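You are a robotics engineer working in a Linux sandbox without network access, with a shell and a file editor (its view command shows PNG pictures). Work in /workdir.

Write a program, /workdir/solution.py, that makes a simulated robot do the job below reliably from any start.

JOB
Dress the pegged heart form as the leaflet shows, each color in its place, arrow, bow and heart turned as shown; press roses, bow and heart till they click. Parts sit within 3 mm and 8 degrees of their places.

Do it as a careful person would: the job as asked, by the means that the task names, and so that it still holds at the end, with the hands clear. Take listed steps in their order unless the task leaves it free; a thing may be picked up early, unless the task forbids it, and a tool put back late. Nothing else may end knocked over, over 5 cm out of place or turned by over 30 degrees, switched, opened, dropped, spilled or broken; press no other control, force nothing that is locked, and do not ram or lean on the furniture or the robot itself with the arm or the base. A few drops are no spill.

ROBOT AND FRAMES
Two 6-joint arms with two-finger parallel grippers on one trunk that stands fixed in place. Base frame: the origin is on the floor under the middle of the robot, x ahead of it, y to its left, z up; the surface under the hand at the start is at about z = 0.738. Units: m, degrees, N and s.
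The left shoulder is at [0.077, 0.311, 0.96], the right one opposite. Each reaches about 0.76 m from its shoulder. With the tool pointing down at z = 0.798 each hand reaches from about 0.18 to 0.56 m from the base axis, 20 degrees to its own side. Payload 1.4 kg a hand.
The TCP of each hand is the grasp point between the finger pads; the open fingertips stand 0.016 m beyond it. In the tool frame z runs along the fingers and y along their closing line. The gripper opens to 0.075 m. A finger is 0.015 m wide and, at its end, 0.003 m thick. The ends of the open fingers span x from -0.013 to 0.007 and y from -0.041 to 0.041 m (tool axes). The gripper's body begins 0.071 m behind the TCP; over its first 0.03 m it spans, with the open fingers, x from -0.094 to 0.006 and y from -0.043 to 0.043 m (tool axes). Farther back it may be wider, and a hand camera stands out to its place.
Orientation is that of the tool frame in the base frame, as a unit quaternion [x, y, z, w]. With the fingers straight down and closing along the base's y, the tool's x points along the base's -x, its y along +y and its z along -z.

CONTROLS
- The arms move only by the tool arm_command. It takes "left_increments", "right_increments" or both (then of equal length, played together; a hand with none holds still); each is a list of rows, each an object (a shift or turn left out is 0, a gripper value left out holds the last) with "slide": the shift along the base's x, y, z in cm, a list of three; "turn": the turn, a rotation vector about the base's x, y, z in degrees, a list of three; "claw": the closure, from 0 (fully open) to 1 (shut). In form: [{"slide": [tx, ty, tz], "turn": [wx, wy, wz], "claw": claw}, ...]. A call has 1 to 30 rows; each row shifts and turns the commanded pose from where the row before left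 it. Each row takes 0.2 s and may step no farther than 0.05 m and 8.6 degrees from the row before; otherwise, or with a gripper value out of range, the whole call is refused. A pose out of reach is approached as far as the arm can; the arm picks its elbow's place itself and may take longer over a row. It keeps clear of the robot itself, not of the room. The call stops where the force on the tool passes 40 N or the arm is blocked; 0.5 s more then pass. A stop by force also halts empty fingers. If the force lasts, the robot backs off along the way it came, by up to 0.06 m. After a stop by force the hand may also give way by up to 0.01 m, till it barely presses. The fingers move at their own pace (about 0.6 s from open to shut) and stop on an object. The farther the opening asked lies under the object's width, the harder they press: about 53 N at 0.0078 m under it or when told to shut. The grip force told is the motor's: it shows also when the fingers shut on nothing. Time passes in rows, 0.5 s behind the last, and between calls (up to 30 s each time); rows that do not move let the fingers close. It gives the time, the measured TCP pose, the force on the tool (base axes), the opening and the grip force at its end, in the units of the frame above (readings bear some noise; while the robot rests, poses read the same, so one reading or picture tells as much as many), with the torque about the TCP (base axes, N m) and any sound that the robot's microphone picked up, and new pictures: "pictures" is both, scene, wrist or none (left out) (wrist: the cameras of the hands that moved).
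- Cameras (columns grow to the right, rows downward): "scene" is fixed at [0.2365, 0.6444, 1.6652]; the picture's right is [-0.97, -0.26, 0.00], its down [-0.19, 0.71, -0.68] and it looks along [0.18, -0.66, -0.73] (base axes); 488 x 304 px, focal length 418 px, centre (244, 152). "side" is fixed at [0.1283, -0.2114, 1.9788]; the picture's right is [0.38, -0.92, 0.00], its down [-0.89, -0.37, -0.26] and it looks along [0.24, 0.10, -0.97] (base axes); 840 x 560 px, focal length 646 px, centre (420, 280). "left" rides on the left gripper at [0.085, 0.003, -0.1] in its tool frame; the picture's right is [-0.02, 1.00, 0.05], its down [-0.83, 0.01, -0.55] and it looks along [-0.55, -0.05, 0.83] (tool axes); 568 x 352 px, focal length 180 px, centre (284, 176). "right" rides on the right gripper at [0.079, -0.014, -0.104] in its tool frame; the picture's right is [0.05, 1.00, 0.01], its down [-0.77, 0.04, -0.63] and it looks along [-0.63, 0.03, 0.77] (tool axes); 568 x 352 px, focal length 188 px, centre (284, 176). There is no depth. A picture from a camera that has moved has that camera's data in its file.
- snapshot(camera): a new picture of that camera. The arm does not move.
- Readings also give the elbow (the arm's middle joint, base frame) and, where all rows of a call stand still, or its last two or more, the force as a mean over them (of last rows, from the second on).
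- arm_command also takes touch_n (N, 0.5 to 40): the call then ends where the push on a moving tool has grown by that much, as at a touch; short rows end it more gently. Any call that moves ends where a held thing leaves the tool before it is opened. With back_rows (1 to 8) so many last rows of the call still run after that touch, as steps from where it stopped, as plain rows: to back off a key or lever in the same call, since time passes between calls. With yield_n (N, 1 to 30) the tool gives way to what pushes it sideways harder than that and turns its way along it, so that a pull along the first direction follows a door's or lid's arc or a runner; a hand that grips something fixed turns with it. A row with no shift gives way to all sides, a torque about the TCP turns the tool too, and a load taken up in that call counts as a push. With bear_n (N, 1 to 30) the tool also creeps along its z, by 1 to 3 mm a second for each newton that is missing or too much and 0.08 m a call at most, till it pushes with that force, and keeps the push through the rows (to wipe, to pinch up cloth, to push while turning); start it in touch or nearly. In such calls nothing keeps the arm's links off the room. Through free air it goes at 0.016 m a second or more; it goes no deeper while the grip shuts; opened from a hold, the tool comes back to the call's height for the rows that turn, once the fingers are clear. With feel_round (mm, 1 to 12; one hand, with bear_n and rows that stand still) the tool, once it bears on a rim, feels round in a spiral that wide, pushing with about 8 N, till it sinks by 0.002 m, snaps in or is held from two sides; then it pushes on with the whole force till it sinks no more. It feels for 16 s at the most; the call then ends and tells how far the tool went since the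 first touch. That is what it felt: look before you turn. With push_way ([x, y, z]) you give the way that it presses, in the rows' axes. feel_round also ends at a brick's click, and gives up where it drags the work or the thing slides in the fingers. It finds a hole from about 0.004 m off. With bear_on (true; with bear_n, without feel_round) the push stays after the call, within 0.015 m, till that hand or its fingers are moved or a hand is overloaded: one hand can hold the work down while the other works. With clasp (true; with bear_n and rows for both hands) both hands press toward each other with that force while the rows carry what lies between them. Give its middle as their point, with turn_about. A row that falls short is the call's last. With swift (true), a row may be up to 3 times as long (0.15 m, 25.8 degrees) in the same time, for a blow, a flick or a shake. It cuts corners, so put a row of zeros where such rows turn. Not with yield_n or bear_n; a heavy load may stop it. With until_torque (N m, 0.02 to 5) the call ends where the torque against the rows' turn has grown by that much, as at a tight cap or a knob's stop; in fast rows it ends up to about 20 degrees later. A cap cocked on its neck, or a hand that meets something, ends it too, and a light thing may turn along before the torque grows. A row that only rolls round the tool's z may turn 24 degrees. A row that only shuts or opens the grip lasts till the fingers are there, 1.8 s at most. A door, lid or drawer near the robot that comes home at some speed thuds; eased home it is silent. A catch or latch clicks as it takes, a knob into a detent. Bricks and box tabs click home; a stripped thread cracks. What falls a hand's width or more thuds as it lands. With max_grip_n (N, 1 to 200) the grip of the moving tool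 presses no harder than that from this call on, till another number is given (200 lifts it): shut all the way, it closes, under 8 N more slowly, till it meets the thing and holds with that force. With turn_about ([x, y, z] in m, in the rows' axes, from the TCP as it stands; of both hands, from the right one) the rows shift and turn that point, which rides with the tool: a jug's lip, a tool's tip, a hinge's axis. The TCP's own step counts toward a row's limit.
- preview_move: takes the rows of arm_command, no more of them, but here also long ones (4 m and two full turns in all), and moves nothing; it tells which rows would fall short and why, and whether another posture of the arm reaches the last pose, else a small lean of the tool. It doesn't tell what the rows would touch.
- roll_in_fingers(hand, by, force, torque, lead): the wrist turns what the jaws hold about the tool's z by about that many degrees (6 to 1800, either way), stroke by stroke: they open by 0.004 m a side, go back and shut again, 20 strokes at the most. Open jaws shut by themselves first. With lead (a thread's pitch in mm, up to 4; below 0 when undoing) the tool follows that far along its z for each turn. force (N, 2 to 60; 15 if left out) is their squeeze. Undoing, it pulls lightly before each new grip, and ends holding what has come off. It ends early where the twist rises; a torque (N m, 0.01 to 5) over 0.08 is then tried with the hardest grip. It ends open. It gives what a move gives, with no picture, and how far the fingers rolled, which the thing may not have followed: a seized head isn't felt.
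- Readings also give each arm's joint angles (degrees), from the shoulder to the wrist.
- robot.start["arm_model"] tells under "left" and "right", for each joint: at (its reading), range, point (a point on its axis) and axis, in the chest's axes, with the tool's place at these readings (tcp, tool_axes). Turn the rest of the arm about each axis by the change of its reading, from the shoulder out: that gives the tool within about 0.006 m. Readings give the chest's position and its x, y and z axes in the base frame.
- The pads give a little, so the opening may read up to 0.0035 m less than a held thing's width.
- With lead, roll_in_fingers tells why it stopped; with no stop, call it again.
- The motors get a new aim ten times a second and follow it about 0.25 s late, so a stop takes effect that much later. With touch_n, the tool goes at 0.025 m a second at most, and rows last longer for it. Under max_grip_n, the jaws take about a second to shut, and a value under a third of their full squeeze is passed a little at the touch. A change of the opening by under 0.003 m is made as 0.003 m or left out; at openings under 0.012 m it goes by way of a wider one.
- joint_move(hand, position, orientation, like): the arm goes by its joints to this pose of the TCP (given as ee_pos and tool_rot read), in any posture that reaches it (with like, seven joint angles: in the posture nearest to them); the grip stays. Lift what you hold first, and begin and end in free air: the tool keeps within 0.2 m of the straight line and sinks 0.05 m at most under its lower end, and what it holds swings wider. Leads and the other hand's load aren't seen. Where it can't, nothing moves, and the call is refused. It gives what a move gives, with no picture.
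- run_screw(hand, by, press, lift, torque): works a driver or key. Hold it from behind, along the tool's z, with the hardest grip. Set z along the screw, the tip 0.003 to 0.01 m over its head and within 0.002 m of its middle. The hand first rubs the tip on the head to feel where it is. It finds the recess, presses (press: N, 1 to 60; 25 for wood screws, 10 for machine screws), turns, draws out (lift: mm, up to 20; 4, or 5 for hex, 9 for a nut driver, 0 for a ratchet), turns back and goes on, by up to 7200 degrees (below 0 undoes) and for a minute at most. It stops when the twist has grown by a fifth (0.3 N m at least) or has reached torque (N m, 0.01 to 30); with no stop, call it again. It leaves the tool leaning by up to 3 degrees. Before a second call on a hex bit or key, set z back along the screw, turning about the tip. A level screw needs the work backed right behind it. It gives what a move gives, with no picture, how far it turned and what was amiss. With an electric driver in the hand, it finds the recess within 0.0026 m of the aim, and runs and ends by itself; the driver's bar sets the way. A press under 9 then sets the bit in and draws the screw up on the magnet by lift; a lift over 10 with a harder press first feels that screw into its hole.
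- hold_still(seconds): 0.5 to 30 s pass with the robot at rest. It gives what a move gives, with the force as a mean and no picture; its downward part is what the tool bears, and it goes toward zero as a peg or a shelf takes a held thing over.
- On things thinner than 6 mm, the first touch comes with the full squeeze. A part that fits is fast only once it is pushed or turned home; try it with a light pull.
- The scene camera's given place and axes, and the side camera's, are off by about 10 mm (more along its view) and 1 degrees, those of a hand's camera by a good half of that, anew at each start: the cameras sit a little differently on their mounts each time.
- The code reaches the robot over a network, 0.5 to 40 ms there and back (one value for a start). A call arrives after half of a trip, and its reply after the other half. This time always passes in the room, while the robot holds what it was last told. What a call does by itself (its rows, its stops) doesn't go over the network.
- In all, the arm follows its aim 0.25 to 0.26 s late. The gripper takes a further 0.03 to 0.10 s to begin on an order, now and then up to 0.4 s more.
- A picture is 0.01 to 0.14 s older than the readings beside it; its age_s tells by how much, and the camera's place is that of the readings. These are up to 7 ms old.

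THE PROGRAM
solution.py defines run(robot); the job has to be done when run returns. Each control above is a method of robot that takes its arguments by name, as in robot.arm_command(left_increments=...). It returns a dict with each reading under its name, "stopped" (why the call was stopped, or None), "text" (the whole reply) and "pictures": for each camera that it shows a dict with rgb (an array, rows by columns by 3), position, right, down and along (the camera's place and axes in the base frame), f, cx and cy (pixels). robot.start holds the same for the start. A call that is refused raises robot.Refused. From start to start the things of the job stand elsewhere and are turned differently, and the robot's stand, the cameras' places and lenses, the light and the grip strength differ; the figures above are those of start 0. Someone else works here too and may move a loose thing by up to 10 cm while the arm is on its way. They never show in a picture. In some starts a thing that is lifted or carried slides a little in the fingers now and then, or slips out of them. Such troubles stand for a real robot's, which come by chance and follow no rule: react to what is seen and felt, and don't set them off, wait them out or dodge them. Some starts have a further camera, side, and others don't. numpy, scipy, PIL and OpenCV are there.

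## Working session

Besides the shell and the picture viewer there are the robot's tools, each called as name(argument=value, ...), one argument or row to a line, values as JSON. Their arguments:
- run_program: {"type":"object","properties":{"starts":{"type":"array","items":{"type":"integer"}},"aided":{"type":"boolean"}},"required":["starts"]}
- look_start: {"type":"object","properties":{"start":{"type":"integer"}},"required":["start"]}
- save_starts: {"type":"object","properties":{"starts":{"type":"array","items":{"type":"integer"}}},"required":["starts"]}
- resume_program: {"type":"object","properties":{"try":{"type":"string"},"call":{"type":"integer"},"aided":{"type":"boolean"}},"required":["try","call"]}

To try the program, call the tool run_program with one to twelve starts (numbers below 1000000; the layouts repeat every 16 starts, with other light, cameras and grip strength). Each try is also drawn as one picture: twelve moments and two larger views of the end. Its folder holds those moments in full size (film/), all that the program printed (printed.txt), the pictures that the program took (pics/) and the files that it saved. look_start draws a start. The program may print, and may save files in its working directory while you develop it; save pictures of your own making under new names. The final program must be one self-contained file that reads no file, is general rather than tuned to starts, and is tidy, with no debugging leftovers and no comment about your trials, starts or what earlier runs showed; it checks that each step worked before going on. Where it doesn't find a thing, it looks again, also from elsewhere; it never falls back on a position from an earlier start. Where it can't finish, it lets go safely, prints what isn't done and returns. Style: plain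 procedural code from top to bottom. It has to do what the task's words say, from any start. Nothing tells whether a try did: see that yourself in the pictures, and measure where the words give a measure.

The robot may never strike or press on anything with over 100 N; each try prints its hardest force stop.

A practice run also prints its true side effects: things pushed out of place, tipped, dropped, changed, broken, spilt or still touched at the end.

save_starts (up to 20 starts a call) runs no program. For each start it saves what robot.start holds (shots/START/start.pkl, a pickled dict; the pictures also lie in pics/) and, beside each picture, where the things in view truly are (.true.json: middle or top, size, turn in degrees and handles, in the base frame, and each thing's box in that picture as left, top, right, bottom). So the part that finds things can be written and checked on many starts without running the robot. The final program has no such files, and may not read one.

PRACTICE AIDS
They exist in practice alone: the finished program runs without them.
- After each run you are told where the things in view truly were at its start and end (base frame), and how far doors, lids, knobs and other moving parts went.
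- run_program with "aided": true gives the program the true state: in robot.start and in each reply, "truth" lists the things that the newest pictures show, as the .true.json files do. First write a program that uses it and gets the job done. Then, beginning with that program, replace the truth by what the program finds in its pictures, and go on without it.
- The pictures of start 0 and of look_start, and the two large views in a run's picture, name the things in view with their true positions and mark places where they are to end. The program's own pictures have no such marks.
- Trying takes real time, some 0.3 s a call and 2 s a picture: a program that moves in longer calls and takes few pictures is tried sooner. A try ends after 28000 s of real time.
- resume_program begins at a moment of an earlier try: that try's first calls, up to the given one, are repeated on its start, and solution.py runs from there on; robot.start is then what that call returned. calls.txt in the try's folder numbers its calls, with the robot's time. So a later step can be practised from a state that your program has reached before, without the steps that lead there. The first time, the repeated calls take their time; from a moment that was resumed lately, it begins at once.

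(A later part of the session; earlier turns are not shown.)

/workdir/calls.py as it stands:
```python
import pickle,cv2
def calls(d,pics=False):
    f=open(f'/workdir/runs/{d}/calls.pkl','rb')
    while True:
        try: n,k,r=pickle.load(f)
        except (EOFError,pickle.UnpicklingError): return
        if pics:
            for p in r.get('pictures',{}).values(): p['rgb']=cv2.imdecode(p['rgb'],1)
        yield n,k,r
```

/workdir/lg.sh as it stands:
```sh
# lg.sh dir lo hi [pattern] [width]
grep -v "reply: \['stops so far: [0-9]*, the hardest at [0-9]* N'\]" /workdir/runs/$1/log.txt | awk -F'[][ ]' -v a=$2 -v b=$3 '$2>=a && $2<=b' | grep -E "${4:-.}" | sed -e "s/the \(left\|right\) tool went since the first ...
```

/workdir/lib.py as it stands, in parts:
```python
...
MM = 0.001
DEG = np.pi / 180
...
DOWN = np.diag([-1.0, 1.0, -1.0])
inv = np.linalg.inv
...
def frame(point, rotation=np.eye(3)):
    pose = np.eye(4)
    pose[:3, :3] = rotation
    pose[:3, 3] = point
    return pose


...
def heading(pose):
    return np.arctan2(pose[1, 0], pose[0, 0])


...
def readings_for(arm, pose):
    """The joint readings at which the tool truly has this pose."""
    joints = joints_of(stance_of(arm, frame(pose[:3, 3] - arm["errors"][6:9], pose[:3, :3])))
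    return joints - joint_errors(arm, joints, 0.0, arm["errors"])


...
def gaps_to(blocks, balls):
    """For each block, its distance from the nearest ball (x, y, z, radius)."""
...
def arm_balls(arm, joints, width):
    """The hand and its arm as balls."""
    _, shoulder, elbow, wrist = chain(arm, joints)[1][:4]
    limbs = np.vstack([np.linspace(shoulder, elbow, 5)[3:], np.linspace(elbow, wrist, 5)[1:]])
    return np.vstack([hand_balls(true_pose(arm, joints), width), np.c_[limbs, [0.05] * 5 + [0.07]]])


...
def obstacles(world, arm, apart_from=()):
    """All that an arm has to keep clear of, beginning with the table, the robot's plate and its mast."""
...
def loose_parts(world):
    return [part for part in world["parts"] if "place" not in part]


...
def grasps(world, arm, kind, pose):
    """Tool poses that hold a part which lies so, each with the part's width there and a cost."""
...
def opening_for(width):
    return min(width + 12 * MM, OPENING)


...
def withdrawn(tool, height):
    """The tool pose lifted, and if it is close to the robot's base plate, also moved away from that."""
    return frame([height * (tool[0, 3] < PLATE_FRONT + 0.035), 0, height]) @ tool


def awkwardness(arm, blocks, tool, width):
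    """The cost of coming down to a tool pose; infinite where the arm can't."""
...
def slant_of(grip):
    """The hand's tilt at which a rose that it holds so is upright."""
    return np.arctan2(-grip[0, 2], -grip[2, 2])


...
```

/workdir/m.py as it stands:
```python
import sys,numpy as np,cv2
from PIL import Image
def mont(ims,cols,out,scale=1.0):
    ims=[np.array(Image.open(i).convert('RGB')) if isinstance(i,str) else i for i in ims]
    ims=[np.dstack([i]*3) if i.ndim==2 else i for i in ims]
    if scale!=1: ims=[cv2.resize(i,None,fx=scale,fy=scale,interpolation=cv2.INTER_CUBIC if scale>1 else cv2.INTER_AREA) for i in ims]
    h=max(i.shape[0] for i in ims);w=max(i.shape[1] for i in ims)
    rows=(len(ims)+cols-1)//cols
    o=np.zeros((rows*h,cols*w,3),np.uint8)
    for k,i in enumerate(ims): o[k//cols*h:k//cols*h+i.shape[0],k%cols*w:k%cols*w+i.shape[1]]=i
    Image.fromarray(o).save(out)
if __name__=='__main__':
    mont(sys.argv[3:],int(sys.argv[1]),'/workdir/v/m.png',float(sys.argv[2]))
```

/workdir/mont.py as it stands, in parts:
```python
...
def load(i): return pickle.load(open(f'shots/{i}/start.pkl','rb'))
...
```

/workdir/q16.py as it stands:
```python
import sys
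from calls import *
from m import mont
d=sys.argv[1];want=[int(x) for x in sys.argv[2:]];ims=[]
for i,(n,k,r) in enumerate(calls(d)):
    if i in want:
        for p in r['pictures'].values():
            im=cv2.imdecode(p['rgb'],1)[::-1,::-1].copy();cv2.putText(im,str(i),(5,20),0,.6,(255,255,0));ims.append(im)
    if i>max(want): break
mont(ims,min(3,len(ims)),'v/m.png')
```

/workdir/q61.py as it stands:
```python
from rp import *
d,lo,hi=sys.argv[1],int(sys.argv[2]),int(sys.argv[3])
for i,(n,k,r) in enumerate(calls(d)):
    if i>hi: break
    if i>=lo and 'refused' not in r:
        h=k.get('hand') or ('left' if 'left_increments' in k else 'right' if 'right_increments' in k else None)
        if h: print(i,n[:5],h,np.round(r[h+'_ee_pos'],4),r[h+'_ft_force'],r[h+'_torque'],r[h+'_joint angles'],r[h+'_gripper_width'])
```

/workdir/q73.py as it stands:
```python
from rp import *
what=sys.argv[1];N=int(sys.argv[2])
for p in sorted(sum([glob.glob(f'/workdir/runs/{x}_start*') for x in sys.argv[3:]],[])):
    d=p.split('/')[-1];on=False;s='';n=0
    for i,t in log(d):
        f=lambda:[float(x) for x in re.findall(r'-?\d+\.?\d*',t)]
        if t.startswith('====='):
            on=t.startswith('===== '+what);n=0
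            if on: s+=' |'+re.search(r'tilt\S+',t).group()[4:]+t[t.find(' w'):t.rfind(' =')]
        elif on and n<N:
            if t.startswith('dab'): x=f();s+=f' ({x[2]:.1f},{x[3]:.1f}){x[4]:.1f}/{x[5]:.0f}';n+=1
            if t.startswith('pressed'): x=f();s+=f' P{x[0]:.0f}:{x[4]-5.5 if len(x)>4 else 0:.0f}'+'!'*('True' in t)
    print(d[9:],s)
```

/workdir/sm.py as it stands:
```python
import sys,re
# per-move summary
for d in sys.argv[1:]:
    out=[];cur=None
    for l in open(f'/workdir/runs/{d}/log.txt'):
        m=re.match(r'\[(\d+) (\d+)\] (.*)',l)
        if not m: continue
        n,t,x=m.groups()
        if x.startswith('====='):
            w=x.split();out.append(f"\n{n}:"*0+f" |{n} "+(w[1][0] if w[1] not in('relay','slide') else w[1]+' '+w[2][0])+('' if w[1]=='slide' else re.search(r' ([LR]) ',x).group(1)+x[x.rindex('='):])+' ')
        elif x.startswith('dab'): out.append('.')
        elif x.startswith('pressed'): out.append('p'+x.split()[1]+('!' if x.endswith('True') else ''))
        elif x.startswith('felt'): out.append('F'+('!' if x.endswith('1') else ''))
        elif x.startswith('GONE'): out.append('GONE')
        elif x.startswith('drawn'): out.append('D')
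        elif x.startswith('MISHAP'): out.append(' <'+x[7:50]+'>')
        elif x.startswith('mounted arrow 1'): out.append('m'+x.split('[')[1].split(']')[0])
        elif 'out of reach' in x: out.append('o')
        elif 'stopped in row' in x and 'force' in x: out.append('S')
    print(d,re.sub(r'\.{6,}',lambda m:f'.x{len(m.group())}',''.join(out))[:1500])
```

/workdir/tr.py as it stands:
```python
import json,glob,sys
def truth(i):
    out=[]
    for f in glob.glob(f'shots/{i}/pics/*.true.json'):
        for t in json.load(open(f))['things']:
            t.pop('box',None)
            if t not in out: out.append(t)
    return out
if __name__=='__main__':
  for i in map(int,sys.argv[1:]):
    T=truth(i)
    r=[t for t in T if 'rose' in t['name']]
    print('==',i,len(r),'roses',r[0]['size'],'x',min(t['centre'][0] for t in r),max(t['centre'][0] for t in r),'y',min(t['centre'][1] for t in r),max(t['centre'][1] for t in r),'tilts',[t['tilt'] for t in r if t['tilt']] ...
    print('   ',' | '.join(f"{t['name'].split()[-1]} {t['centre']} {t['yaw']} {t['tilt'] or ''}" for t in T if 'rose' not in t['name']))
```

View /workdir/v/m.png

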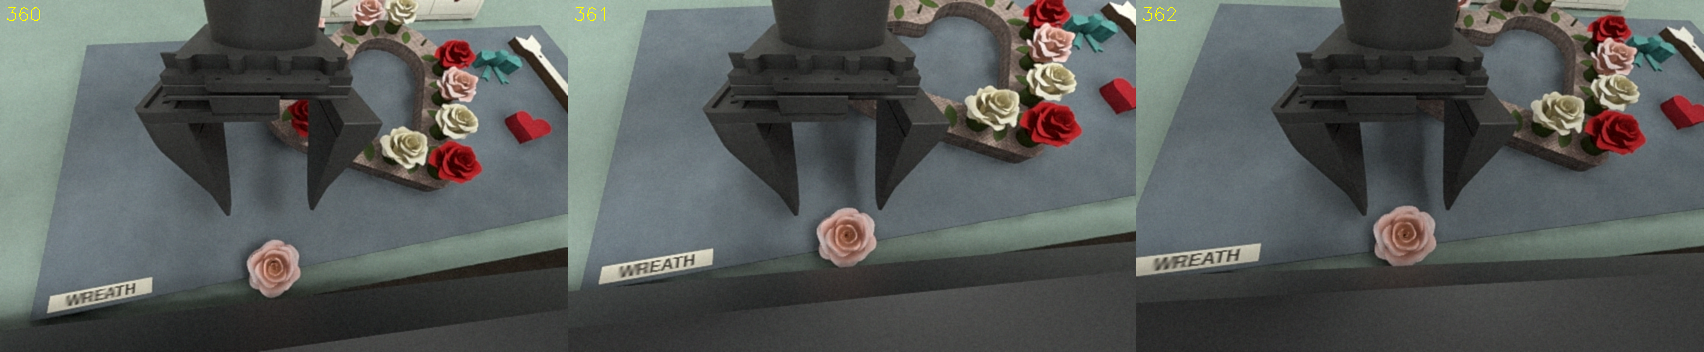

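```bash
cd /workdir && cat W.py | head -20; cat > q79.py <<'E'
from rp import *
import lib
for wi in (356,90):
  w=pickle.load(open(f'runs/032_start1610/w{wi}.pkl','rb'))
  p=min(loose_parts(w),key=lambda p:p['pose'][0,3])
  print(p['name'],p['pose'][:3,3])
  for a in w['arms'].values():
    B=obstacles(w,a,(p,*w['arms'].values()));out=[]
    for tool,width,c in grasps(w,a,'rose',p['pose']):
        k=awkwardness(a,B,tool,width)
        if k<np.inf:
            balls=arm_balls(a,readings_for(a,tool),opening_for(width))
            gs=np.array([gaps_to(B,balls+(withdrawn(tool,h)-tool)[:,3]) for h in (0,.006,.012,.018,.025,.04)])
            out.append((k,round(slant_of(inv(tool)@p['pose'])/DEG),round(heading(tool@frame([0,0,0],DOWN))/DEG),np.round(gs[:,2:].min(1)/MM).tolist(),round(gs[:,1].min()/MM)))
    for o in sorted(out)[:10]: print(a['name'],o)
E
python3 q79.py; grep "=====" runs/030_start330/log.txt | grep "\[1[78]"; grep "=====" runs/026_start10/log.txt | grep "\[1[78]"
```

```text
from lib import *
import pickle,time,sys,glob
from tr import truth
from m import mont
np.set_printoptions(precision=2,suppress=True,linewidth=200)
src=open('dev.py').read();exec(src[src.index('def describe'):src.index('_shots=')]);exec(src[src.index('def show'):src.index('def true_tilt')])
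import lib;lib.show=show;lib.true_tilt=lambda *a:0;lib.describe=describe
def W(i,gt=True):
    w=pickle.load(open(f'/workdir/runs/{"015" if i<8 else "016"}_start{i}/w0.pkl','rb'))
    if gt: w['truth']=truth_parts(w,truth(i))
    return w
def WB(i):
    w=W(i)
    for a in w['arms'].values(): balance_colours(w,a,w['views'])
    return w
COL=dict(red=(255,0,0),pink=(0,-130,200),pale=(255,255,0),teal=(0,255,255),socket=(0,255,0),ground=(70,90,70),board=(-30,-50,50))
def classes(v): return np.uint8(np.clip(sum(material(v,k)[...,None]*c for k,c in COL.items()),0,255))
def WB(i):
    w=W(i)
    for a in w['arms'].values(): balance_colours(w,a,w['views'])
pink rose [ 0.17 -0.03  0.75]
left (np.float64(4.728856568547168), -25, 0, [2.0, 2.0, 2.0, 2.0, 6.0, 21.0], 8)
right (np.float64(6.0381082587785055), -30, -15, [2.0, 4.0, 7.0, 7.0, 2.0, 12.0], 3)
pink rose [ 0.17 -0.03  0.75]
left (np.float64(5.009474513447552), -25, 0, [3.0, 8.0, 12.0, 15.0, 18.0, 24.0], 8)
right (np.float64(4.301897140625974), -25, 15, [5.0, 10.0, 14.0, 18.0, 22.0, 28.0], 2)
[353 743] ===== relay pink rose [17.28 -3.07] L tilt-25>-25 roll50>14 =7.3 [24.98  7.59] 0.0
[429 886] ===== relay pink rose [17.21 -3.08] R tilt-30>-30 roll-57>16 =8.4 [23.9  -5.12] 0.0
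[184 365] ===== cream rose [44.73 16.77] L tilt25>25 roll1>-3 =0.8
[330 646] ===== relay pink rose [17.26 -3.1 ] L tilt-25>-25 roll51>-2 =6.3 [26.11 15.74] 0.0
```

```bash
cd /workdir && ./lg.sh 032_start2011 222 630 "=====|GONE|found cream|MISHAP|width|down|BLOCK|steered|sight" 150 | head -70; rm -f v/m.png; python3 q16.py 032_start2011 $(./lg.sh 032_start2011 240 480 "down|width" | sed 's/\[\([0-9]*\).*/\1/')
```

```text
[242 484] found cream rose [25.92 27.12 77.95] 180 180 1.4229
[242 484] ===== relay cream rose [25.92 27.12] L tilt-45>48 roll20>-106 =6.3 [28.85 15.81] 87.0
[246 519] sight [ 0.34 1.84 -0.03] 1.572 [0.33 2.46 1.67 1.18] 0.7407
[247 521] sight [0. 0. 0.] 1.6199 [-0.36 0.27 0.36 2.15] 0.6829
[248 523] sight [ 0.37 0.66 -0.15] 1.6736 [-0.11 0.19 -0.37 1.26] 0.6138
[248 523] down [ 1.3 0.02 -0.61 0.24 0.09 -0.09]
[248 523] steered 0 [0. 0.15 0. 0.44 0.13 0. ]
[249 525] width 0.0 0.0441
[249 525] MISHAP the fingers did not close on the cream rose
[301 615] found cream rose [34.31 24.02 74.15] 0 0 0.9997
[301 615] found cream rose [43.41 24.02 75.02] 0 0 0.9828
[301 615] found cream rose [35.67 -0.2 75.02] 0 0 0.9853
[301 615] found cream rose [25.16 26.43 77.95] 180 180 1.4376
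[301 615] found cream rose [59.26 19.01 74.15] 0 0 1.0379
[318 657] found cream rose [25.19 26.46 77.95] 180 180 1.4931
[318 657] ===== relay cream rose [25.19 26.46] L tilt-45>48 roll-28>-105 =6.3 [30.93 17.9 ] 87.0
[322 693] sight [ 2.65 -5.18 -0.12] 1.5884 [ 2.55 -4.99 2.71 0.22] 0.75
[323 695] sight [0.17 0.97 0.08] 1.628 [-0.18 0.65 1.74 -1.15] 0.6855
[324 697] sight [-0.11 -0.58 -0.09] 1.6608 [-0.3 -0.56 0.62 5.79] 0.6642
[324 697] down [-1.42 2.33 9.42 0.99 1.19 0.41]
[325 699] BLOCKED [-1.2 -1.3 8.1]
[326 700] steered 1 [0. 1.12 0. 2.88 0.34 0. ]
[326 700] MISHAP the hand does not get to the cream rose
[376 784] found cream rose [34.3 24.11 74.15] 0 0 0.9821
[376 784] found cream rose [43.29 24. 75.02] 0 0 0.986
[376 784] found cream rose [35.82 -0.36 75.02] 0 0 0.9684
[376 784] found cream rose [59.26 19.01 74.15] 0 0 1.0358
[376 784] found cream rose [25.26 26.51 77.95] 180 180 1.3356
[392 827] found cream rose [25.2 26.47 77.95] 180 180 1.3905
[392 827] ===== relay cream rose [25.2 26.47] L tilt-45>48 roll35>-103 =6.6 [32.4 18.77] 87.0
[396 864] sight [ 2.93 3.52 -0.08] 1.5782 [ 2.56 3.38 1.05 -0.65] 0.7222
[397 866] sight [-1.59 -0.97 0.11] 1.6035 [-1.69 -1.25 0.59 2.39] 0.6855
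[398 868] sight [ 2.52 1.65 -0.38] 1.5459 [ 2.12 1.02 -0.34 0.43] 0.625
[398 868] down [-6.03 -1.9 -0.04 -0.1 0.98 -0.17]
[399 869] steered 1 [0. 0.2 0. 0.5 0.54 0. ]
[400 871] width 0.0 0.0441
[400 871] MISHAP the fingers did not close on the cream rose
[450 955] found cream rose [34.37 24.05 74.15] 0 0 0.997
[450 955] found cream rose [43.37 23.97 75.02] 0 0 0.9893
[450 955] found cream rose [35.75 -0.18 75.02] 0 0 0.9616
[450 955] found cream rose [59.19 19.13 74.15] 0 0 0.9965
[450 955] found cream rose [25.26 25.66 77.95] 180 180 1.3748
[466 999] found cream rose [25.22 25.7 77.95] 180 180 1.4881
[466 999] ===== relay cream rose [25.22 25.7 ] L tilt-45>48 roll-34>-64 =8.5 [32.8 18.29] 87.0
[470 1040] sight [ 2.9 -6.75 -0.13] 1.6029 [ 2.42 -6.78 3.75 0.99] 0.7568
[471 1042] sight [-0.92 1.29 0.13] 1.6482 [-0.88 1.07 1.82 1.73] 0.712
[472 1044] sight [ 0.79 0.02 -0.02] 1.6741 [0.33 0.26 0.54 3.37] 0.6397
[472 1044] down [-0.06 1.86 9.22 1.03 0.61 0.08]
[473 1046] BLOCKED [-1.1 -1.1 9.7]
[474 1047] steered 1 [0. 1.41 0. 2.57 0.5 0. ]
[474 1047] MISHAP the hand does not get to the cream rose
[524 1131] found cream rose [34.25 24.01 74.15] 0 0 0.9865
[524 1131] found cream rose [35.77 -0.2 75.02] 0 0 0.9576
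[524 1131] found cream rose [43.28 24.04 75.02] 0 0 0.9714
[524 1131] found cream rose [59.46 19.04 74.15] 0 0 1.0248
[524 1131] found cream rose [25.12 25.77 77.95] 180 180 1.4412
[540 1172] found cream rose [25.31 25.66 77.95] 180 180 1.5193
[540 1172] ===== relay cream rose [25.31 25.66] R tilt48>-42 roll15>-45 =8.1 [ 40.21 -29.49] 90.0
[542 1207] sight [-2.46 6.99 1.64] 1.405 [-3.85 12.75 1.44 -5.43] 0.4947
[543 1209] sight [-0.54 1.45 2.29] 1.3959 [-2.32 7.34 2.34 -4.4 ] 0.6429
[544 1211] sight [0.21 0.25 2.23] 1.3396 [-0.02 -4.25 1.28 -2.98] 0.3689
[544 1211] down [ 1.7 -3.34 -5.14 -0.58 0.2 -0.21]
[545 1212] steered 1 [0. 0.13 0. 0.68 0.5 0. ]
[552 1230] set down [-4.46 1.47 -2.21 0.08 0.86 0.36] [-1. 0. 0.1]
[568 1266] found cream rose [ 39.64 -29.19 77.63] -74 98 1.2399
[568 1266] ===== relay cream rose [ 39.64 -29.19] R tilt15>15 roll-80>6 =16.4 [34.07 12.56] 98.0
[572 1308] sight [ 1.15 1.22 -0.06] 1.0867 [2.18 3.01 0.1 1.69] 0.5444
[573 1310] sight [ 0.3 -0.24 0.14] 0.922 [ 1.7 2.12 -0.07 4.72] 0.5657
[574 1312] sight [-0.19 0. -0.07] 0.8416 [ 1.08 2.23 -0.44 5.24] 0.5888
[574 1312] down [-3.09 -1.08 -1.68 0.13 0.64 -0.2 ]
```

View /workdir/v/m.png

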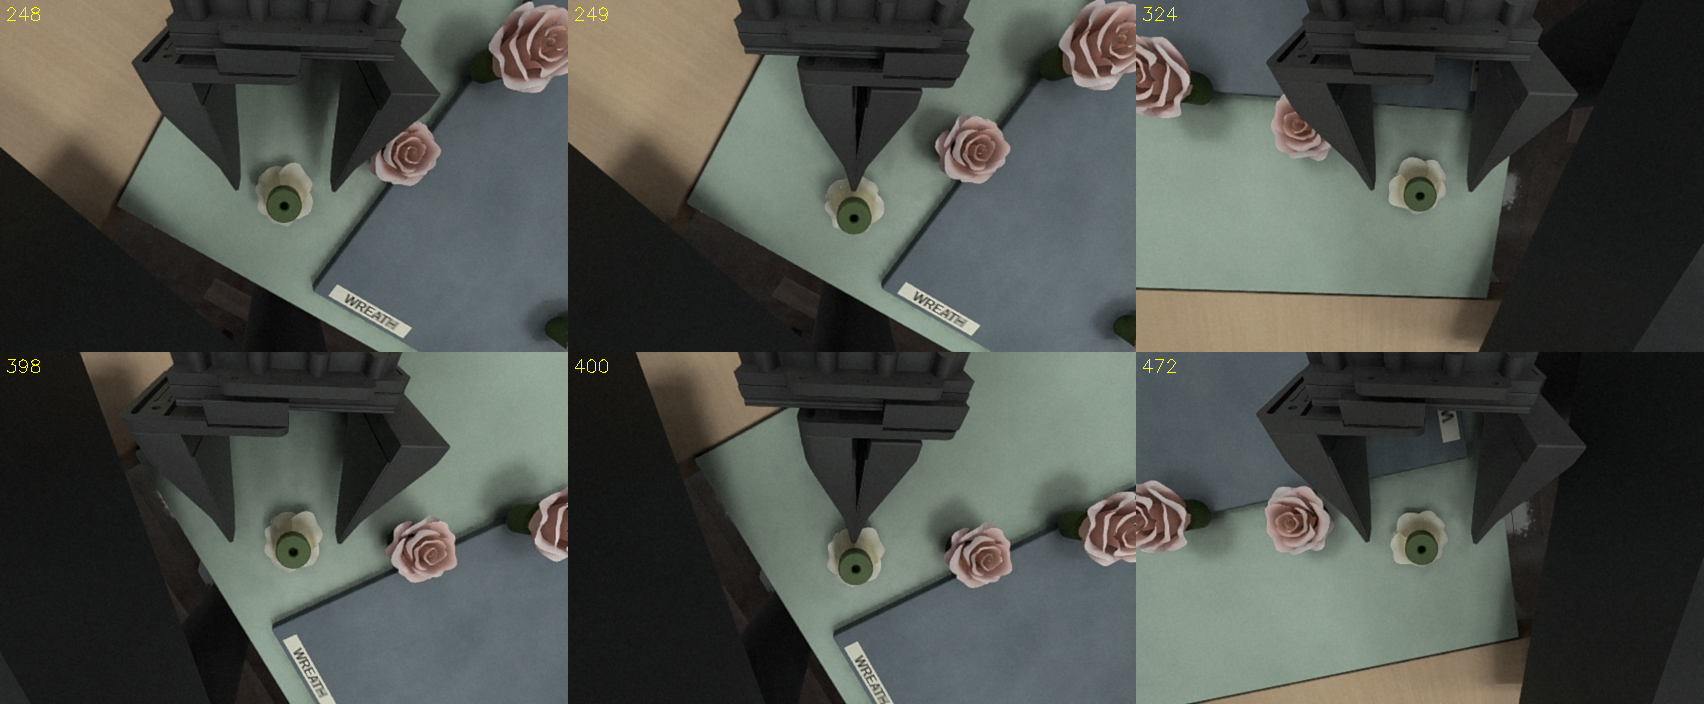

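```bash
cd /workdir && python3 sm.py 032_start1606 032_start2009; ./lg.sh 032_start1606 0 1000 "===== (bow|relay|slide)" 150; ./lg.sh 032_start1606 440 620 . 120 | awk '/===== bow/{on=1} on' | head -60
```

```text
032_start1606  |90 slide f  |113 rR=1.4 .p19! |129 rL=1.0 .p19! |148 rL=0.7 ..p12! |168 cR=1.0 .p12! |193 cL=1.0 ..p12! |220 cL=1.3 ..p12! |241 cL=1.3 .p12! |256 pR=3.1 ...p12! |278 pL=1.7 ..p12! |304 pR=1.1 .p19! |329 pL=0.7 .p12! |354 aR=9.0 Fm0.83 |381 bR=16.4 o...p12.....p12..p12...p12...p12oF.x8p12.x20F.x40F.x37p12...p12.x7p12.....F <the bow does not go home> |663 aR=0.8 FFFm9.63 |707 aR=0.8 FFFm11.37 |755 aR=0.8 FFFFm9.72 |803 aR=0.8 FFFm10.11 |844 aR=0.8 FFm10.75 |873 aR=0.8 FFFm1.23 |918 bR=14.7 .p12.....p12..p12.x6p12.p12.p12FS <stopped in row 4 (right hand): the force on>
032_start2009  |90 rR=0.8 SF....p19! |129 rR=0.9 ...p19! |150 rL=6.0 ..p12! |176 cR=0.9 .x7p12! |208 cR=1.0 ...p19! |230 cR=2.4 .p26! |255 cR=2.6 .....p19! |282 pR=1.2 .x8p12! |306 pR=1.3 .x6p19! |329 pR=1.5 ..p19! |352 pR=1.6 .x9p19! |378 aR=1.1 GONE |388 aR=2.8 Fm1.32 |405 bR=3.8 GONE |417 bR=3.8 D.p12! |437 hR=0.6 .x8p12!
[90 167] ===== slide form right [ 0.42 -0.05 0.77] [-30. 0. 0.]
[381 776] ===== bow [ 62.26 -29.84] R tilt40>40 roll67>63 w22 x-0 bank0 =16.4
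[918 2062] ===== bow [ 62.97 -30.82] R tilt40>40 roll43>63 w22 x-0 bank0 =14.7
```

```bash
cd /workdir && ./lg.sh 032_start1606 381 663 "grip|form|before|steered|LOWER|felt|lowered|reach|mounted arrow|found arrow|found bow" 140 | head -70; python3 q73.py bow 60 032 | grep 1606 | cut -c1-1300; python3 q61.py 032_start1606 392 400
```

```text
[381 776] mounted arrow 1 [0.83] 0.9243
[390 824] steered 4 [0. 0.82 0. 0.68 0.02 0.01]
[391 825] grip [0.12 2.33 0.46] 0.5282 [-0.3 -0.51 0.22 0. 0.54 -8.86] 0.74 slide 4.2987 0.0211 
[394 830] reply: ["right hand out of reach, approached as far as the arm can: row 6 (row 6: the arm can't take that pose from this posture; 
[396 831] grip [-0.59 -0.51 -0.93] 0.6331 [ 1.6 -0.76 -2.5 0. -1.1 -3.46] 0.4452 slide 3.1598 0.0211 
[396 831] form [-3.66 -2.97 -6.5 -0.53 0.31 -0.15] 0.7898
[398 840] grip [-0.8 -0.5 -1.17] 0.754 [ 2.44 0.17 -0.6 -0. -0.95 0.54] 0.5686 slide 0.6799 0.0211 
[398 840] form [ 0.7 1.97 -2.53 0.2 0.25 0.1 ] 0.7297
[398 840] before [-17.4 -14.1 -9.5 -2.66 3.19 -0.97]
[406 851] steered 7 [0. 2.31 0. 1.79 0.22 0.25]
[433 900] lowered [-1.3 3.05 -0.73] 0.0036 [-0.2 -2.5 8.9]
[434 917] reply: ["right hand out of reach, approached as far as the arm can: row 3 (row 3: the arm can't take that pose from this posture; 
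[434 917] felt [1.3 0.1 1.37] 0
[436 918] grip [-0.34 0.03 -0.61] 0.4727 [ 3.5 5.02 -0.02 0. 0.92 9.2 ] 0.4309 slide 9.2686 0.021 
[436 918] form [-3.2 6.63 -2.11 0.08 -0.28 0.23] 0.7607
[436 918] LOWERED 0 [-1.03 -3.38 9.48 1.25 0.64 6.63] [ 0.5 -0.9 3.5]
[437 921] grip [-0.31 -1.54 -0.83] 0.5622 [-3.96 2.55 1.54 -0. 0.76 6.15] 0.3454 slide 5.9555 0.021 
[437 921] form [ 4.59 -7.09 -3.02 0.18 0.23 -0.33] 0.6218
[437 921] before [-13.05 1.53 4.11 -0.63 0.47 6.9 ]
[440 925] steered 3 [0. 0.69 0. 0.06 0.2 0.18]
[471 990] lowered [-0.07 -0.02 -0.2 ] 0.007 [-5. -2.8 4.8]
[472 1008] felt [-0.05 3.61 -2.4 ] 0
[474 1009] grip [ 0.03 -1.67 -0.35] 0.3011 [-1.23 0.94 0.39 -0. 0.1 1.14] 0.3282 slide 1.7595 0.021 
[474 1009] form [-1.36 3.71 -3.42 0.13 -0.03 0.36] 0.6928
[474 1009] LOWERED 1 [ 0.73 0.14 10.75 -0.34 1.94 -1.03] [ 0.7 -0.7 3.4]
[475 1011] grip [-0. -1.68 -0.4 ] 0.3655 [-3.48 0.29 1.04 -0. 0.57 0.55] 0.359 slide 1.1111 0.021 
[475 1011] form [ 0.14 -0.88 -3.01 0.12 0.11 -0.05] 0.7212
[475 1011] before [-5.51 -3.7 1.24 -0.97 1.09 0.53]
[480 1018] steered 5 [0. 0.39 0. 0.36 0.63 0.01]
[521 1106] lowered [0. 0.03 0.03] 0.0067 [-4.5 -2.1 2.9]
[522 1124] felt [ 0.88 1.91 -1.96] 0
[524 1126] grip [ 0.14 -1.63 -0.2 ] 0.28 [0.58 0.4 0.01 0. 0.78 0.57] 0.3594 slide 0.7437 0.021 
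[524 1126] form [-0.05 1.1 -3.59 0.15 -0.03 0.08] 0.6627
[524 1126] LOWERED 2 [-0.09 2.14 10.89 2.36 -0.14 -1.27] [-1.1 -1.1 2.1]
[525 1127] grip [ 0.1 -1.87 -0.29] 0.337 [-2.55 -0.19 0.84 0. 0.93 -0.02] 0.3958 slide 0.3974 0.021 
[525 1127] form [ 0.75 -1.18 -1.54 0.38 -0.06 -0.16] 0.7339
[525 1127] before [-0.8 0.75 5.73 0.21 0.36 -0.03]
[531 1135] steered 6 [0. 0.29 0. 0.17 0.82 0.39]
[590 1258] lowered [0.02 0.05 0.28] 0.0049 [-2.2 -2.1 2.9]
[591 1276] felt [-0.1 5.03 -2.75] 0
[593 1277] grip [ 0.05 -2.14 -0.64] 0.3598 [-10.32 2.86 1.45 -0. 1.58 8.93] 0.2176 slide 8.9764 0.0208 
[593 1277] form [-0.51 1.1 -3.25 0.2 -0.12 0.08] 0.5849
[593 1277] LOWERED 3 [-2.8 -4.73 11.46 2.91 -2.58 8.88] [-0.6 -1. 3.1]
[596 1285] grip [ 0.09 -1.3 -0.23] 0.2282 [-5.95 -0.09 1.35 0. 0.11 0.92] 0.2149 slide 1.6445 0.0208 
[615 1324] found bow [ 62.97 -31.01 74.28] -116 0 0.5865
[663 1405] form again 0.2118 [ 1.89 -1.56 -764.13 0. 0. 0. ]
[663 1405] mounted arrow 4 [1.93 6.26 3.82 6.37] 0.8226
[663 1405] found arrow [ 49.29 -11.43 76.41] -49 0 0.7571
[663 1405] found bow [ 62.97 -30.82 74.28] -117 0 0.4983
1606  |40>40 w22 x-0 bank0 (1.6,0.3)-0.1/7 (-5.3,-2.5)-2.1/6 (-3.0,-2.2)-1.8/3 P12:-4 (-0.4,-1.9)-0.5/3 (2.4,-0.8)-0.9/3 (-6.2,-1.0)-2.8/5 (5.6,1.5)-0.3/8 (4.2,1.1)-2.0/7 P12:-4 (-1.8,-2.5)-1.2/3 (3.1,-0.5)-0.6/6 P12:-5 (-2.0,-2.2)-2.4/3 (5.1,-0.2)0.1/4 (1.9,0.7)-1.4/7 P12:-4 (-4.2,-1.9)-2.7/5 (-0.1,-0.8)-2.3/2 (1.0,-2.1)-1.8/1 P12:-3 (1.3,-0.8)1.6/1 (1.0,-0.8)1.1/4 (-0.7,-1.3)0.3/3 (-0.5,-1.9)0.3/3 (3.5,-0.7)1.1/5 (0.1,0.9)0.3/6 (-4.2,-0.3)1.4/3 (-3.2,-1.1)1.3/5 P12:-3 (1.7,-0.4)0.6/3 (-0.7,-0.8)-0.7/7 (-2.2,-1.7)0.4/3 (-1.1,-2.7)1.4/1 (4.7,-1.9)1.7/3 (3.0,-2.4)0.0/2 (-0.8,-3.5)-0.0/5 (2.8,-1.6)1.1/2 (1.0,-0.8)-0.8/7 (-0.3,-1.2)-0.3/4 (-0.1,-1.7)0.2/4 (0.3,-2.2)0.1/4 (-2.3,-3.0)0.1/4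 (0.8,-2.0)1.3/5 (-0.3,0.9)1.0/6 (-1.0,0.8)0.9/4 (-0.9,-1.6)-0.1/4 (1.0,-3.1)0.3/4 (1.0,-3.0)1.2/2 (-1.2,-0.2)1.0/4 (0.0,-0.3)1.1/4 (0.1,-0.3)1.1/4 (-0.2,-0.4)1.4/3 (-0.3,-0.4)1.4/4 (0.7,-4.0)0.1/4 (3.3,-3.9)0.4/2 (-0.5,-2.8)1.1/4 (0.7,-1.3)0.9/4 (-1.6,-1.9)-0.6/4 (-1.3,-1.8)1.2/3 (0.2,-1.4)1.0/4 (-1.1,-1.8)-0.3/5 (0.6,-2.0)-0.1/2 (3.7,-1.4)0.6/3 (3.3,-1.1)1.1/2 (-1.4,-0.7)0.9/3 |40>40 w22 x-0 bank0 (-2.5,-1.7)-1.7/2 P12:-4 (1.1,-1.5)-0.6/2 (-1.5,-0.6)-0.9/5 (3.1,-0.3)-1.1/6 (-3.1,-2.2)-1.6/8 (-0.3,-0.4)-3.4/7 P12:-3 (-2.1,-3.1)-1.2/3 (2.6,-0.5)-3.1/8 P12:-5 (-1.8,-1.6)-3.0/7 (-0.2,-1.7)-2.8/6 (0.8,-
392 arm_c right [ 0.62 -0.3   0.8 ] [5.6, -0.7, -0.6] [0.01, 0.0, 0.02] [-7.5, 73.1, 0.0, 33.8, 61.3, 50.5, -67.0] 0.0211
393 joint right [ 0.62 -0.3   0.79] [4.0, -0.5, 0.0] [0.01, 0.02, 0.01] [-7.4, 73.1, 0.0, 35.1, 60.9, 50.5, -66.9] 0.0211
394 arm_c right [ 0.61 -0.29  0.88] [-1.2, 0.3, -0.3] [-0.01, -0.02, -0.04] [-6.5, 70.8, 0.0, 18.5, 78.6, 50.5, -67.0] 0.0211
395 joint right [ 0.61 -0.29  0.89] [-1.7, 0.0, 0.5] [0.01, 0.01, -0.04] [-6.5, 70.5, 0.0, 16.9, 79.3, 50.5, -67.0] 0.0211
396 arm_c right [ 0.61 -0.29  0.89] [-3.0, 0.8, 0.9] [-0.02, -0.01, -0.02] [-6.5, 70.7, 0.0, 16.9, 79.5, 50.5, -67.0] 0.0211
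397 arm_c right [ 0.57 -0.1   0.81] [-1.9, 0.7, 0.3] [-0.05, 0.04, -0.03] [13.2, 76.4, 0.0, 23.1, 73.3, 50.1, -73.3] 0.0211
398 arm_c right [ 0.55 -0.08  0.78] [-2.3, -0.1, 1.2] [-0.07, -0.06, -0.02] [16.0, 81.9, 0.0, 18.1, 76.7, 50.2, -74.5] 0.0211
399 arm_c right [ 0.57 -0.07  0.79] [3.2, -0.7, 3.2] [0.02, 0.0, -0.03] [16.0, 79.1, 0.0, 22.6, 71.0, 47.0, -75.8] 0.0211
400 arm_c right [ 0.57 -0.07  0.8 ] [-2.7, -0.6, 0.5] [0.02, -0.03, 0.0] [16.0, 78.8, 0.0, 21.4, 70.7, 47.0, -75.3] 0.021
```

```bash
cd /workdir && rm -f v/m.png; python3 q16.py 032_start1606 $(./lg.sh 032_start1606 381 663 "before|LOWER" | sed 's/\[\([0-9]*\).*/\1/' | head -6)
```

```text
(no output)
```

View /workdir/v/m.png

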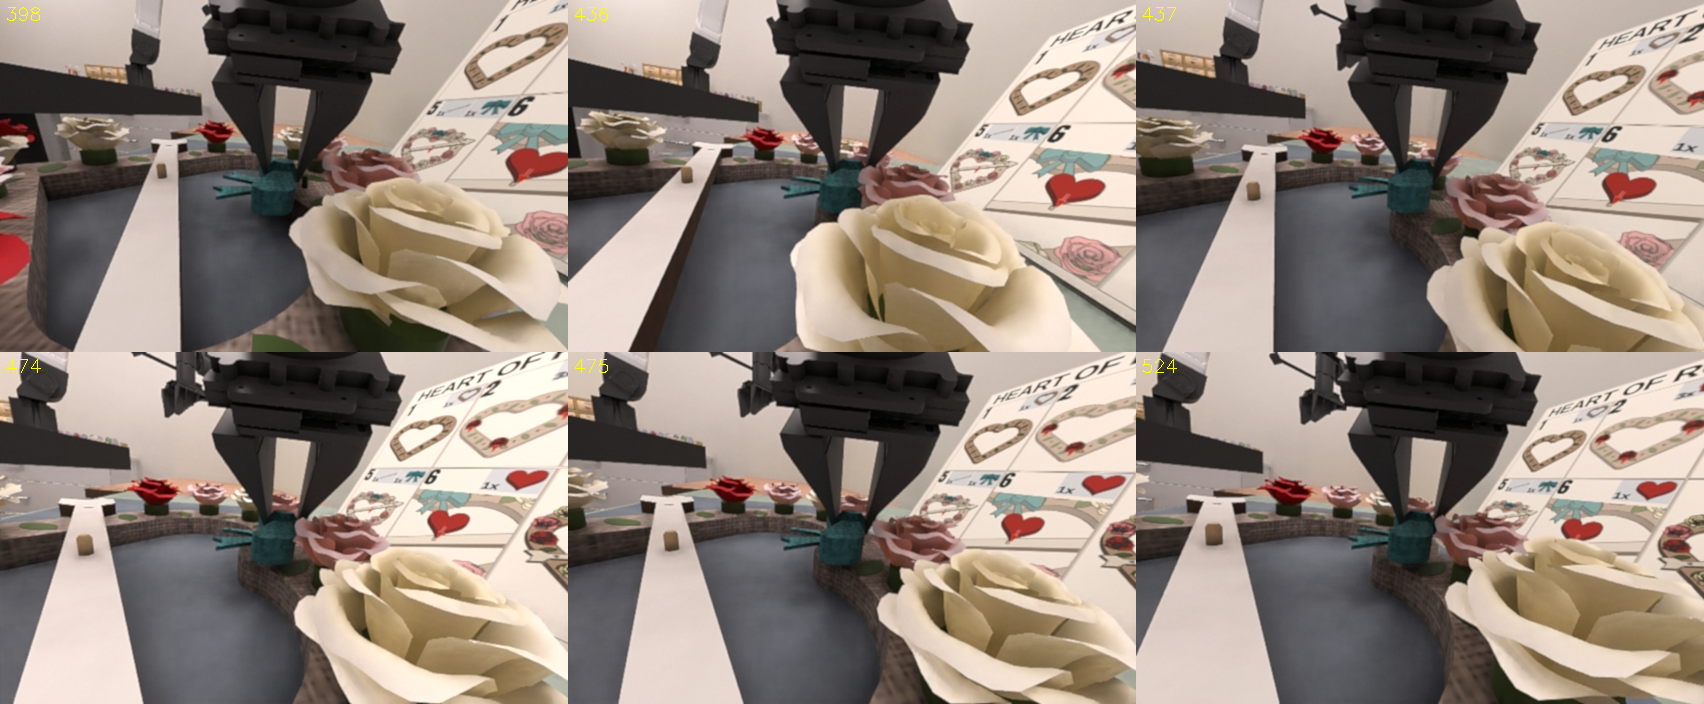

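```bash
cd /workdir; grep -h "mounted arrow [2-9]" runs/0{29,30,31,32}_*/log.txt | sed 's/.*arrow [0-9] //' | tr -s ' ' | tr '\n' ';'; echo; ./lg.sh 032_start1606 663 803 "=====|grip|before|LOWER|felt|mounted arrow" 130 | head -48; cat q72.py
```

```text
[1.4 1.2 1.6 1.57] 0.6694;[1.08 4.45 1.97 2.79] 0.6361;[1.06 1.24 2.48 1.89] 0.6506;[ 3. 14.92 2.43 2.3 ] 0.4484;[1.73 0.68 0.87 1.14] 0.3381;[0.74 1.03 2.91 1.92] 0.8668;[1.31 2.13 1.47 2.93] 0.7427;[2.45 4.83 1.58 1.51] 0.7538;[1. 1.54 1.35 1.51] 0.6264;[1.85 0.45 8.32 3.61] 0.7047;[1.1 1.65 2.12 1.57] 0.6986;[1.53 1.63 2.05 1.97] 0.7242;[0.71 0.99 2.31 1.23] 0.6313;[1.12 9.5 1.01 1.3 ] 0.4584;[1. 7.61 1.88 3.25] 0.5532;[0.92 0.78 1.92 1.47] 0.6856;[1.73 1.06 1.3 1.97] 0.6798;[ 1.25 1.13 11.02 1.07] 0.3373;[1.38 2.06 0.86 0.98] 0.366;[1.54 4.59 4.04 0.53] 0.8106;[1.72 1.41 2.38 2.18] 0.6771;[1.93 2.62 1.37 2.49] 0.5701;[0.49 5.19 0.33 0.53] 0.8358;[2.46 2.26 2.34 2.37] 0.67;[9.39 1.55 1.3 1.19] 0.2629;[1.34 1.9 0.73 1.13] 0.6495;[7.14 1.22 1.1 7.79] 0.5838;[0.87 4.65 2.65 1.02] 0.695;[1.02 1.13 5.17 2.72] 0.6438;[0.95 1.35 1.72 3.67] 0.6949;[ 1.63 11.6 6.25 2.08] 0.6664;[1.93 6.26 3.82 6.37] 0.8226;[17.37 2.88 1.29 1.86] 0.5738;[0.41 1.02 1.48 1.22] 0.6852;[1.1 0.7 2.44 1.2 ] 0.6731;[3.23 1.83 5.49 2.01] 0.7147;[1.1 2.31 2.28 1.51] 0.6329;[2.62 1.58 3.25 4.27] 0.6394;[0.96 1.53 0.61 0.96] 0.5438;[2.95 8.67 0.69 1.03] 0.6331;[0.85 1.53 0.93 0.78] 0.7217;
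[663 1405] mounted arrow 4 [1.93 6.26 3.82 6.37] 0.8226
[663 1405] ===== arrow [ 49.29 -11.43] R tilt5>5 roll-79>-81 w17 x-48 bank0 =0.8
[670 1424] grip [ 0.68 -1.71 0.31] 0.9749 [ 0.74 -0.48 1.88 -0. -1.15 0.32] 0.9948 slide 3.5986 0.0159 
[673 1430] grip [0.26 0.2 0.14] 0.9168 [ 0.05 -0.15 -0.34 -0. -0. -0.13] 0.9948 slide 0.4032 0.0159 
[674 1431] grip [0.16 0.37 0.09] 0.9657 [ 0.04 -0.21 0.25 -0. -0.28 -0.22] 0.9847 slide 0.8496 0.0159 
[674 1431] before [-2.03 1. 6.75 -0.57 0.06 0.25]
[683 1461] felt [-1.43 1.82 -4.89] 0
[685 1462] grip [-0.31 -0.45 -0.17] 0.9664 [ 0.19 0.05 1.21 -0. -1.46 0.09] 1.0 slide 3.4542 0.0159 
[685 1462] LOWERED 0 [-0.22 0.1 3.16 -0.76 -2.27 -0.24] [ 0.3 -0.3 0. ]
[686 1464] grip [ 2.25 -0.1 1.1 ] 0.9717 [ 1.8 -0.03 -0.82 -0. -0.38 -0.08] 1.0 slide 3.161 0.0159 
[686 1464] before [-0.81 -0.12 4.85 -0.99 -0.4 0.09]
[695 1493] felt [-0.86 2.09 -6.62] 0
[697 1495] grip [-0.26 0.42 -0.11] 0.9629 [ 0.13 -0.31 1.09 -0. -1.48 -0.45] 1.0 slide 3.5842 0.0159 
[697 1495] LOWERED 1 [ 0.51 0.53 3.07 -0.86 -2.14 -0.01] [-0.8 0.1 2.4]
[698 1497] grip [ 2.27 -0.06 1.04] 0.9757 [ 1.83 0.02 -0.69 -0. -0.49 -0.03] 1.0 slide 3.2768 0.0159 
[698 1497] before [ 0.01 0.87 4.14 -0.91 -0.25 0.22]
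[703 1520] felt [-2.02 1.56 -5.48] 0
[705 1522] grip [-0.24 -0.73 -0.13] 0.9418 [ 0.17 0.39 0.85 -0. -2.05 0.39] 1.0 slide 4.4597 0.0159 
[705 1522] LOWERED 2 [-0.64 -0.09 2.99 -0.06 -2.62 -0.01] [-0.5 0.3 1.7]
[707 1525] mounted arrow 1 [9.63] 0.9496
[707 1525] ===== arrow [ 48.84 -11.36] R tilt7>5 roll-81>-80 w17 x-48 bank-0 =0.8
[712 1535] grip [ 0.56 -0.27 0.31] 0.9781 [ 0.09 -0.03 0.6 -0. -0.35 0.04] 1.0 slide 1.043 0.0159 
[715 1540] grip [ 0.45 -0.09 0.24] 0.9405 [-0.1 -0.04 -1.2 -0. 0.36 -0.03] 0.9899 slide 1.5017 0.0159 
[716 1542] grip [0.18 0.03 0.1 ] 0.9724 [-0.04 0.02 0.14 -0. 0. -0. ] 0.995 slide 0.083 0.0159 
[716 1542] before [-4.21 0.8 7.04 -0.44 0.66 0.15]
[725 1571] felt [ 0.08 1.58 -1.74] 0
[727 1573] grip [-1.29 -0.45 -0.69] 0.9407 [ 0.2 0.36 1.5 -0. -2.36 0.29] 1.0 slide 5.0421 0.0159 
[727 1573] LOWERED 0 [ 1.55 0.3 7.28 -3.59 -0.71 0.35] [0.9 0.5 2.9]
[728 1574] grip [-2.07 0.1 -1.01] 0.9463 [-2.07 -0.22 3.02 -0. -0.5 -0.08] 0.9848 slide 3.2808 0.0159 
[728 1574] before [-1.28 2.55 5.37 -0.67 -0.5 0.03]
[738 1604] felt [-0.03 1.9 -1.12] 0
[740 1606] grip [0.19 0.15 0.1 ] 0.9617 [ 0.16 -0.09 1.37 -0. -0.49 -0.07] 1.0 slide 1.9223 0.0159 
[740 1606] LOWERED 1 [ 3.25 1.93 13.78 -2.31 -0.89 -0.14] [ 1. -0.2 4.9]
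[741 1607] grip [-2.15 0.14 -1.06] 0.9521 [-2.25 -0.08 1.83 -0. 0.09 -0. ] 1.0 slide 3.6217 0.0159 
[741 1607] before [ 0.82 1.52 6.32 -0.99 -0.46 0.27]
[751 1638] felt [ 0.98 -0.56 -5.02] 0
[753 1639] grip [-0.31 -0.45 -0.16] 0.946 [ 0.22 0.28 1.78 -0. -2.04 0.28] 0.9949 slide 4.9208 0.0159 
[753 1639] LOWERED 2 [-0.43 -0.32 2.23 -1.42 -0.9 -0.08] [0.2 0.2 2.6]
[755 1643] mounted arrow 1 [11.37] 0.9268
[755 1643] ===== arrow [ 48.95 -11.6 ] R tilt7>5 roll-81>-80 w17 x-48 bank-0 =0.8
[761 1654] grip [0.71 0.11 0.41] 1.001 [ 0.29 0.38 0.02 -0. -0.16 0.14] 1.0 slide 0.6167 0.0159 
[764 1659] grip [0. 0. 0.] 0.9358 [-0.01 -0.07 -0.96 -0. 0.21 -0.09] 1.0 slide 1.0675 0.0159 
[765 1660] grip [-0.27 0.42 -0.13] 0.9584 [ 0.02 -0.29 -0.28 -0. -0.39 -0.37] 0.9897 slide 0.9038 0.0159 
[765 1660] before [-2.52 -0.86 6.55 -0.51 0.34 0. ]
[773 1688] felt [-0.53 0.02 -5.38] 0
[775 1690] grip [-0.27 -0.2 -0.15] 0.98 [ 0.12 0.07 1.02 -0. -0.9 0.01] 1.0 slide 2.272 0.0159 
[775 1690] LOWERED 0 [ 0.14 -0.45 2.84 -1.25 -1.59 -0.37] [0.9 0. 2.5]
[776 1692] grip [ 2.11 -0.13 1.09] 0.9913 [ 2.32 -0.01 -1.29 -0. -0.31 -0.07] 0.9845 slide 4.0529 0.0159 
from rp import *
import lib
ds={}
for p in sorted(glob.glob('/workdir/runs/029_start*')+glob.glob('/workdir/runs/03[01]_start*')): ds[int(p.split('start')[1])%16]=p
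for L in map(int,sys.argv[1:]):
    p=ds[L];ws=sorted(int(f.split('/w')[-1][:-4]) for f in glob.glob(p+'/w*.pkl'));w=pickle.load(open(f'{p}/w{ws[0]}.pkl','rb'));s=f'{L}:';t0=time.time()
    for a in w['arms'].values(): a.setdefault('field',np.arctan(176/185))
    sl=form_slide(w)
    if sl: w['form']=frame(sl[2])@w['form'];s+=' slide'
    for step in STEPS:
        for n in range(4):
            target=w['form']@place_of(w,step[1]);parts=[q for q in loose_parts(w) if q['name']==step[0]]
            m=min(filter(None,(direct_move(w,q,q['pose'],target) for q in parts)),key=lambda m:m['cost'],default=None)
            r=None
            if m is None: r=relay_move(w,parts[0],target)
            elif m['cost']>6 and (e:=relay_move(w,m['part'],target)) and e['cost']+2<m['cost']: r=e
            if r: r['part']['pose']=r['rest'];s+=f" >{r['cost']:.0f}";continue
            if m is None: s+=' NONE';break
            m['part'].update(step=step,place=place_of(w,step[1]),pose=target);s+=f" {step[0][0]}{m['cost']:.1f}";break
    print(s,f'{time.time()-t0:.0f}s',flush=True)
```

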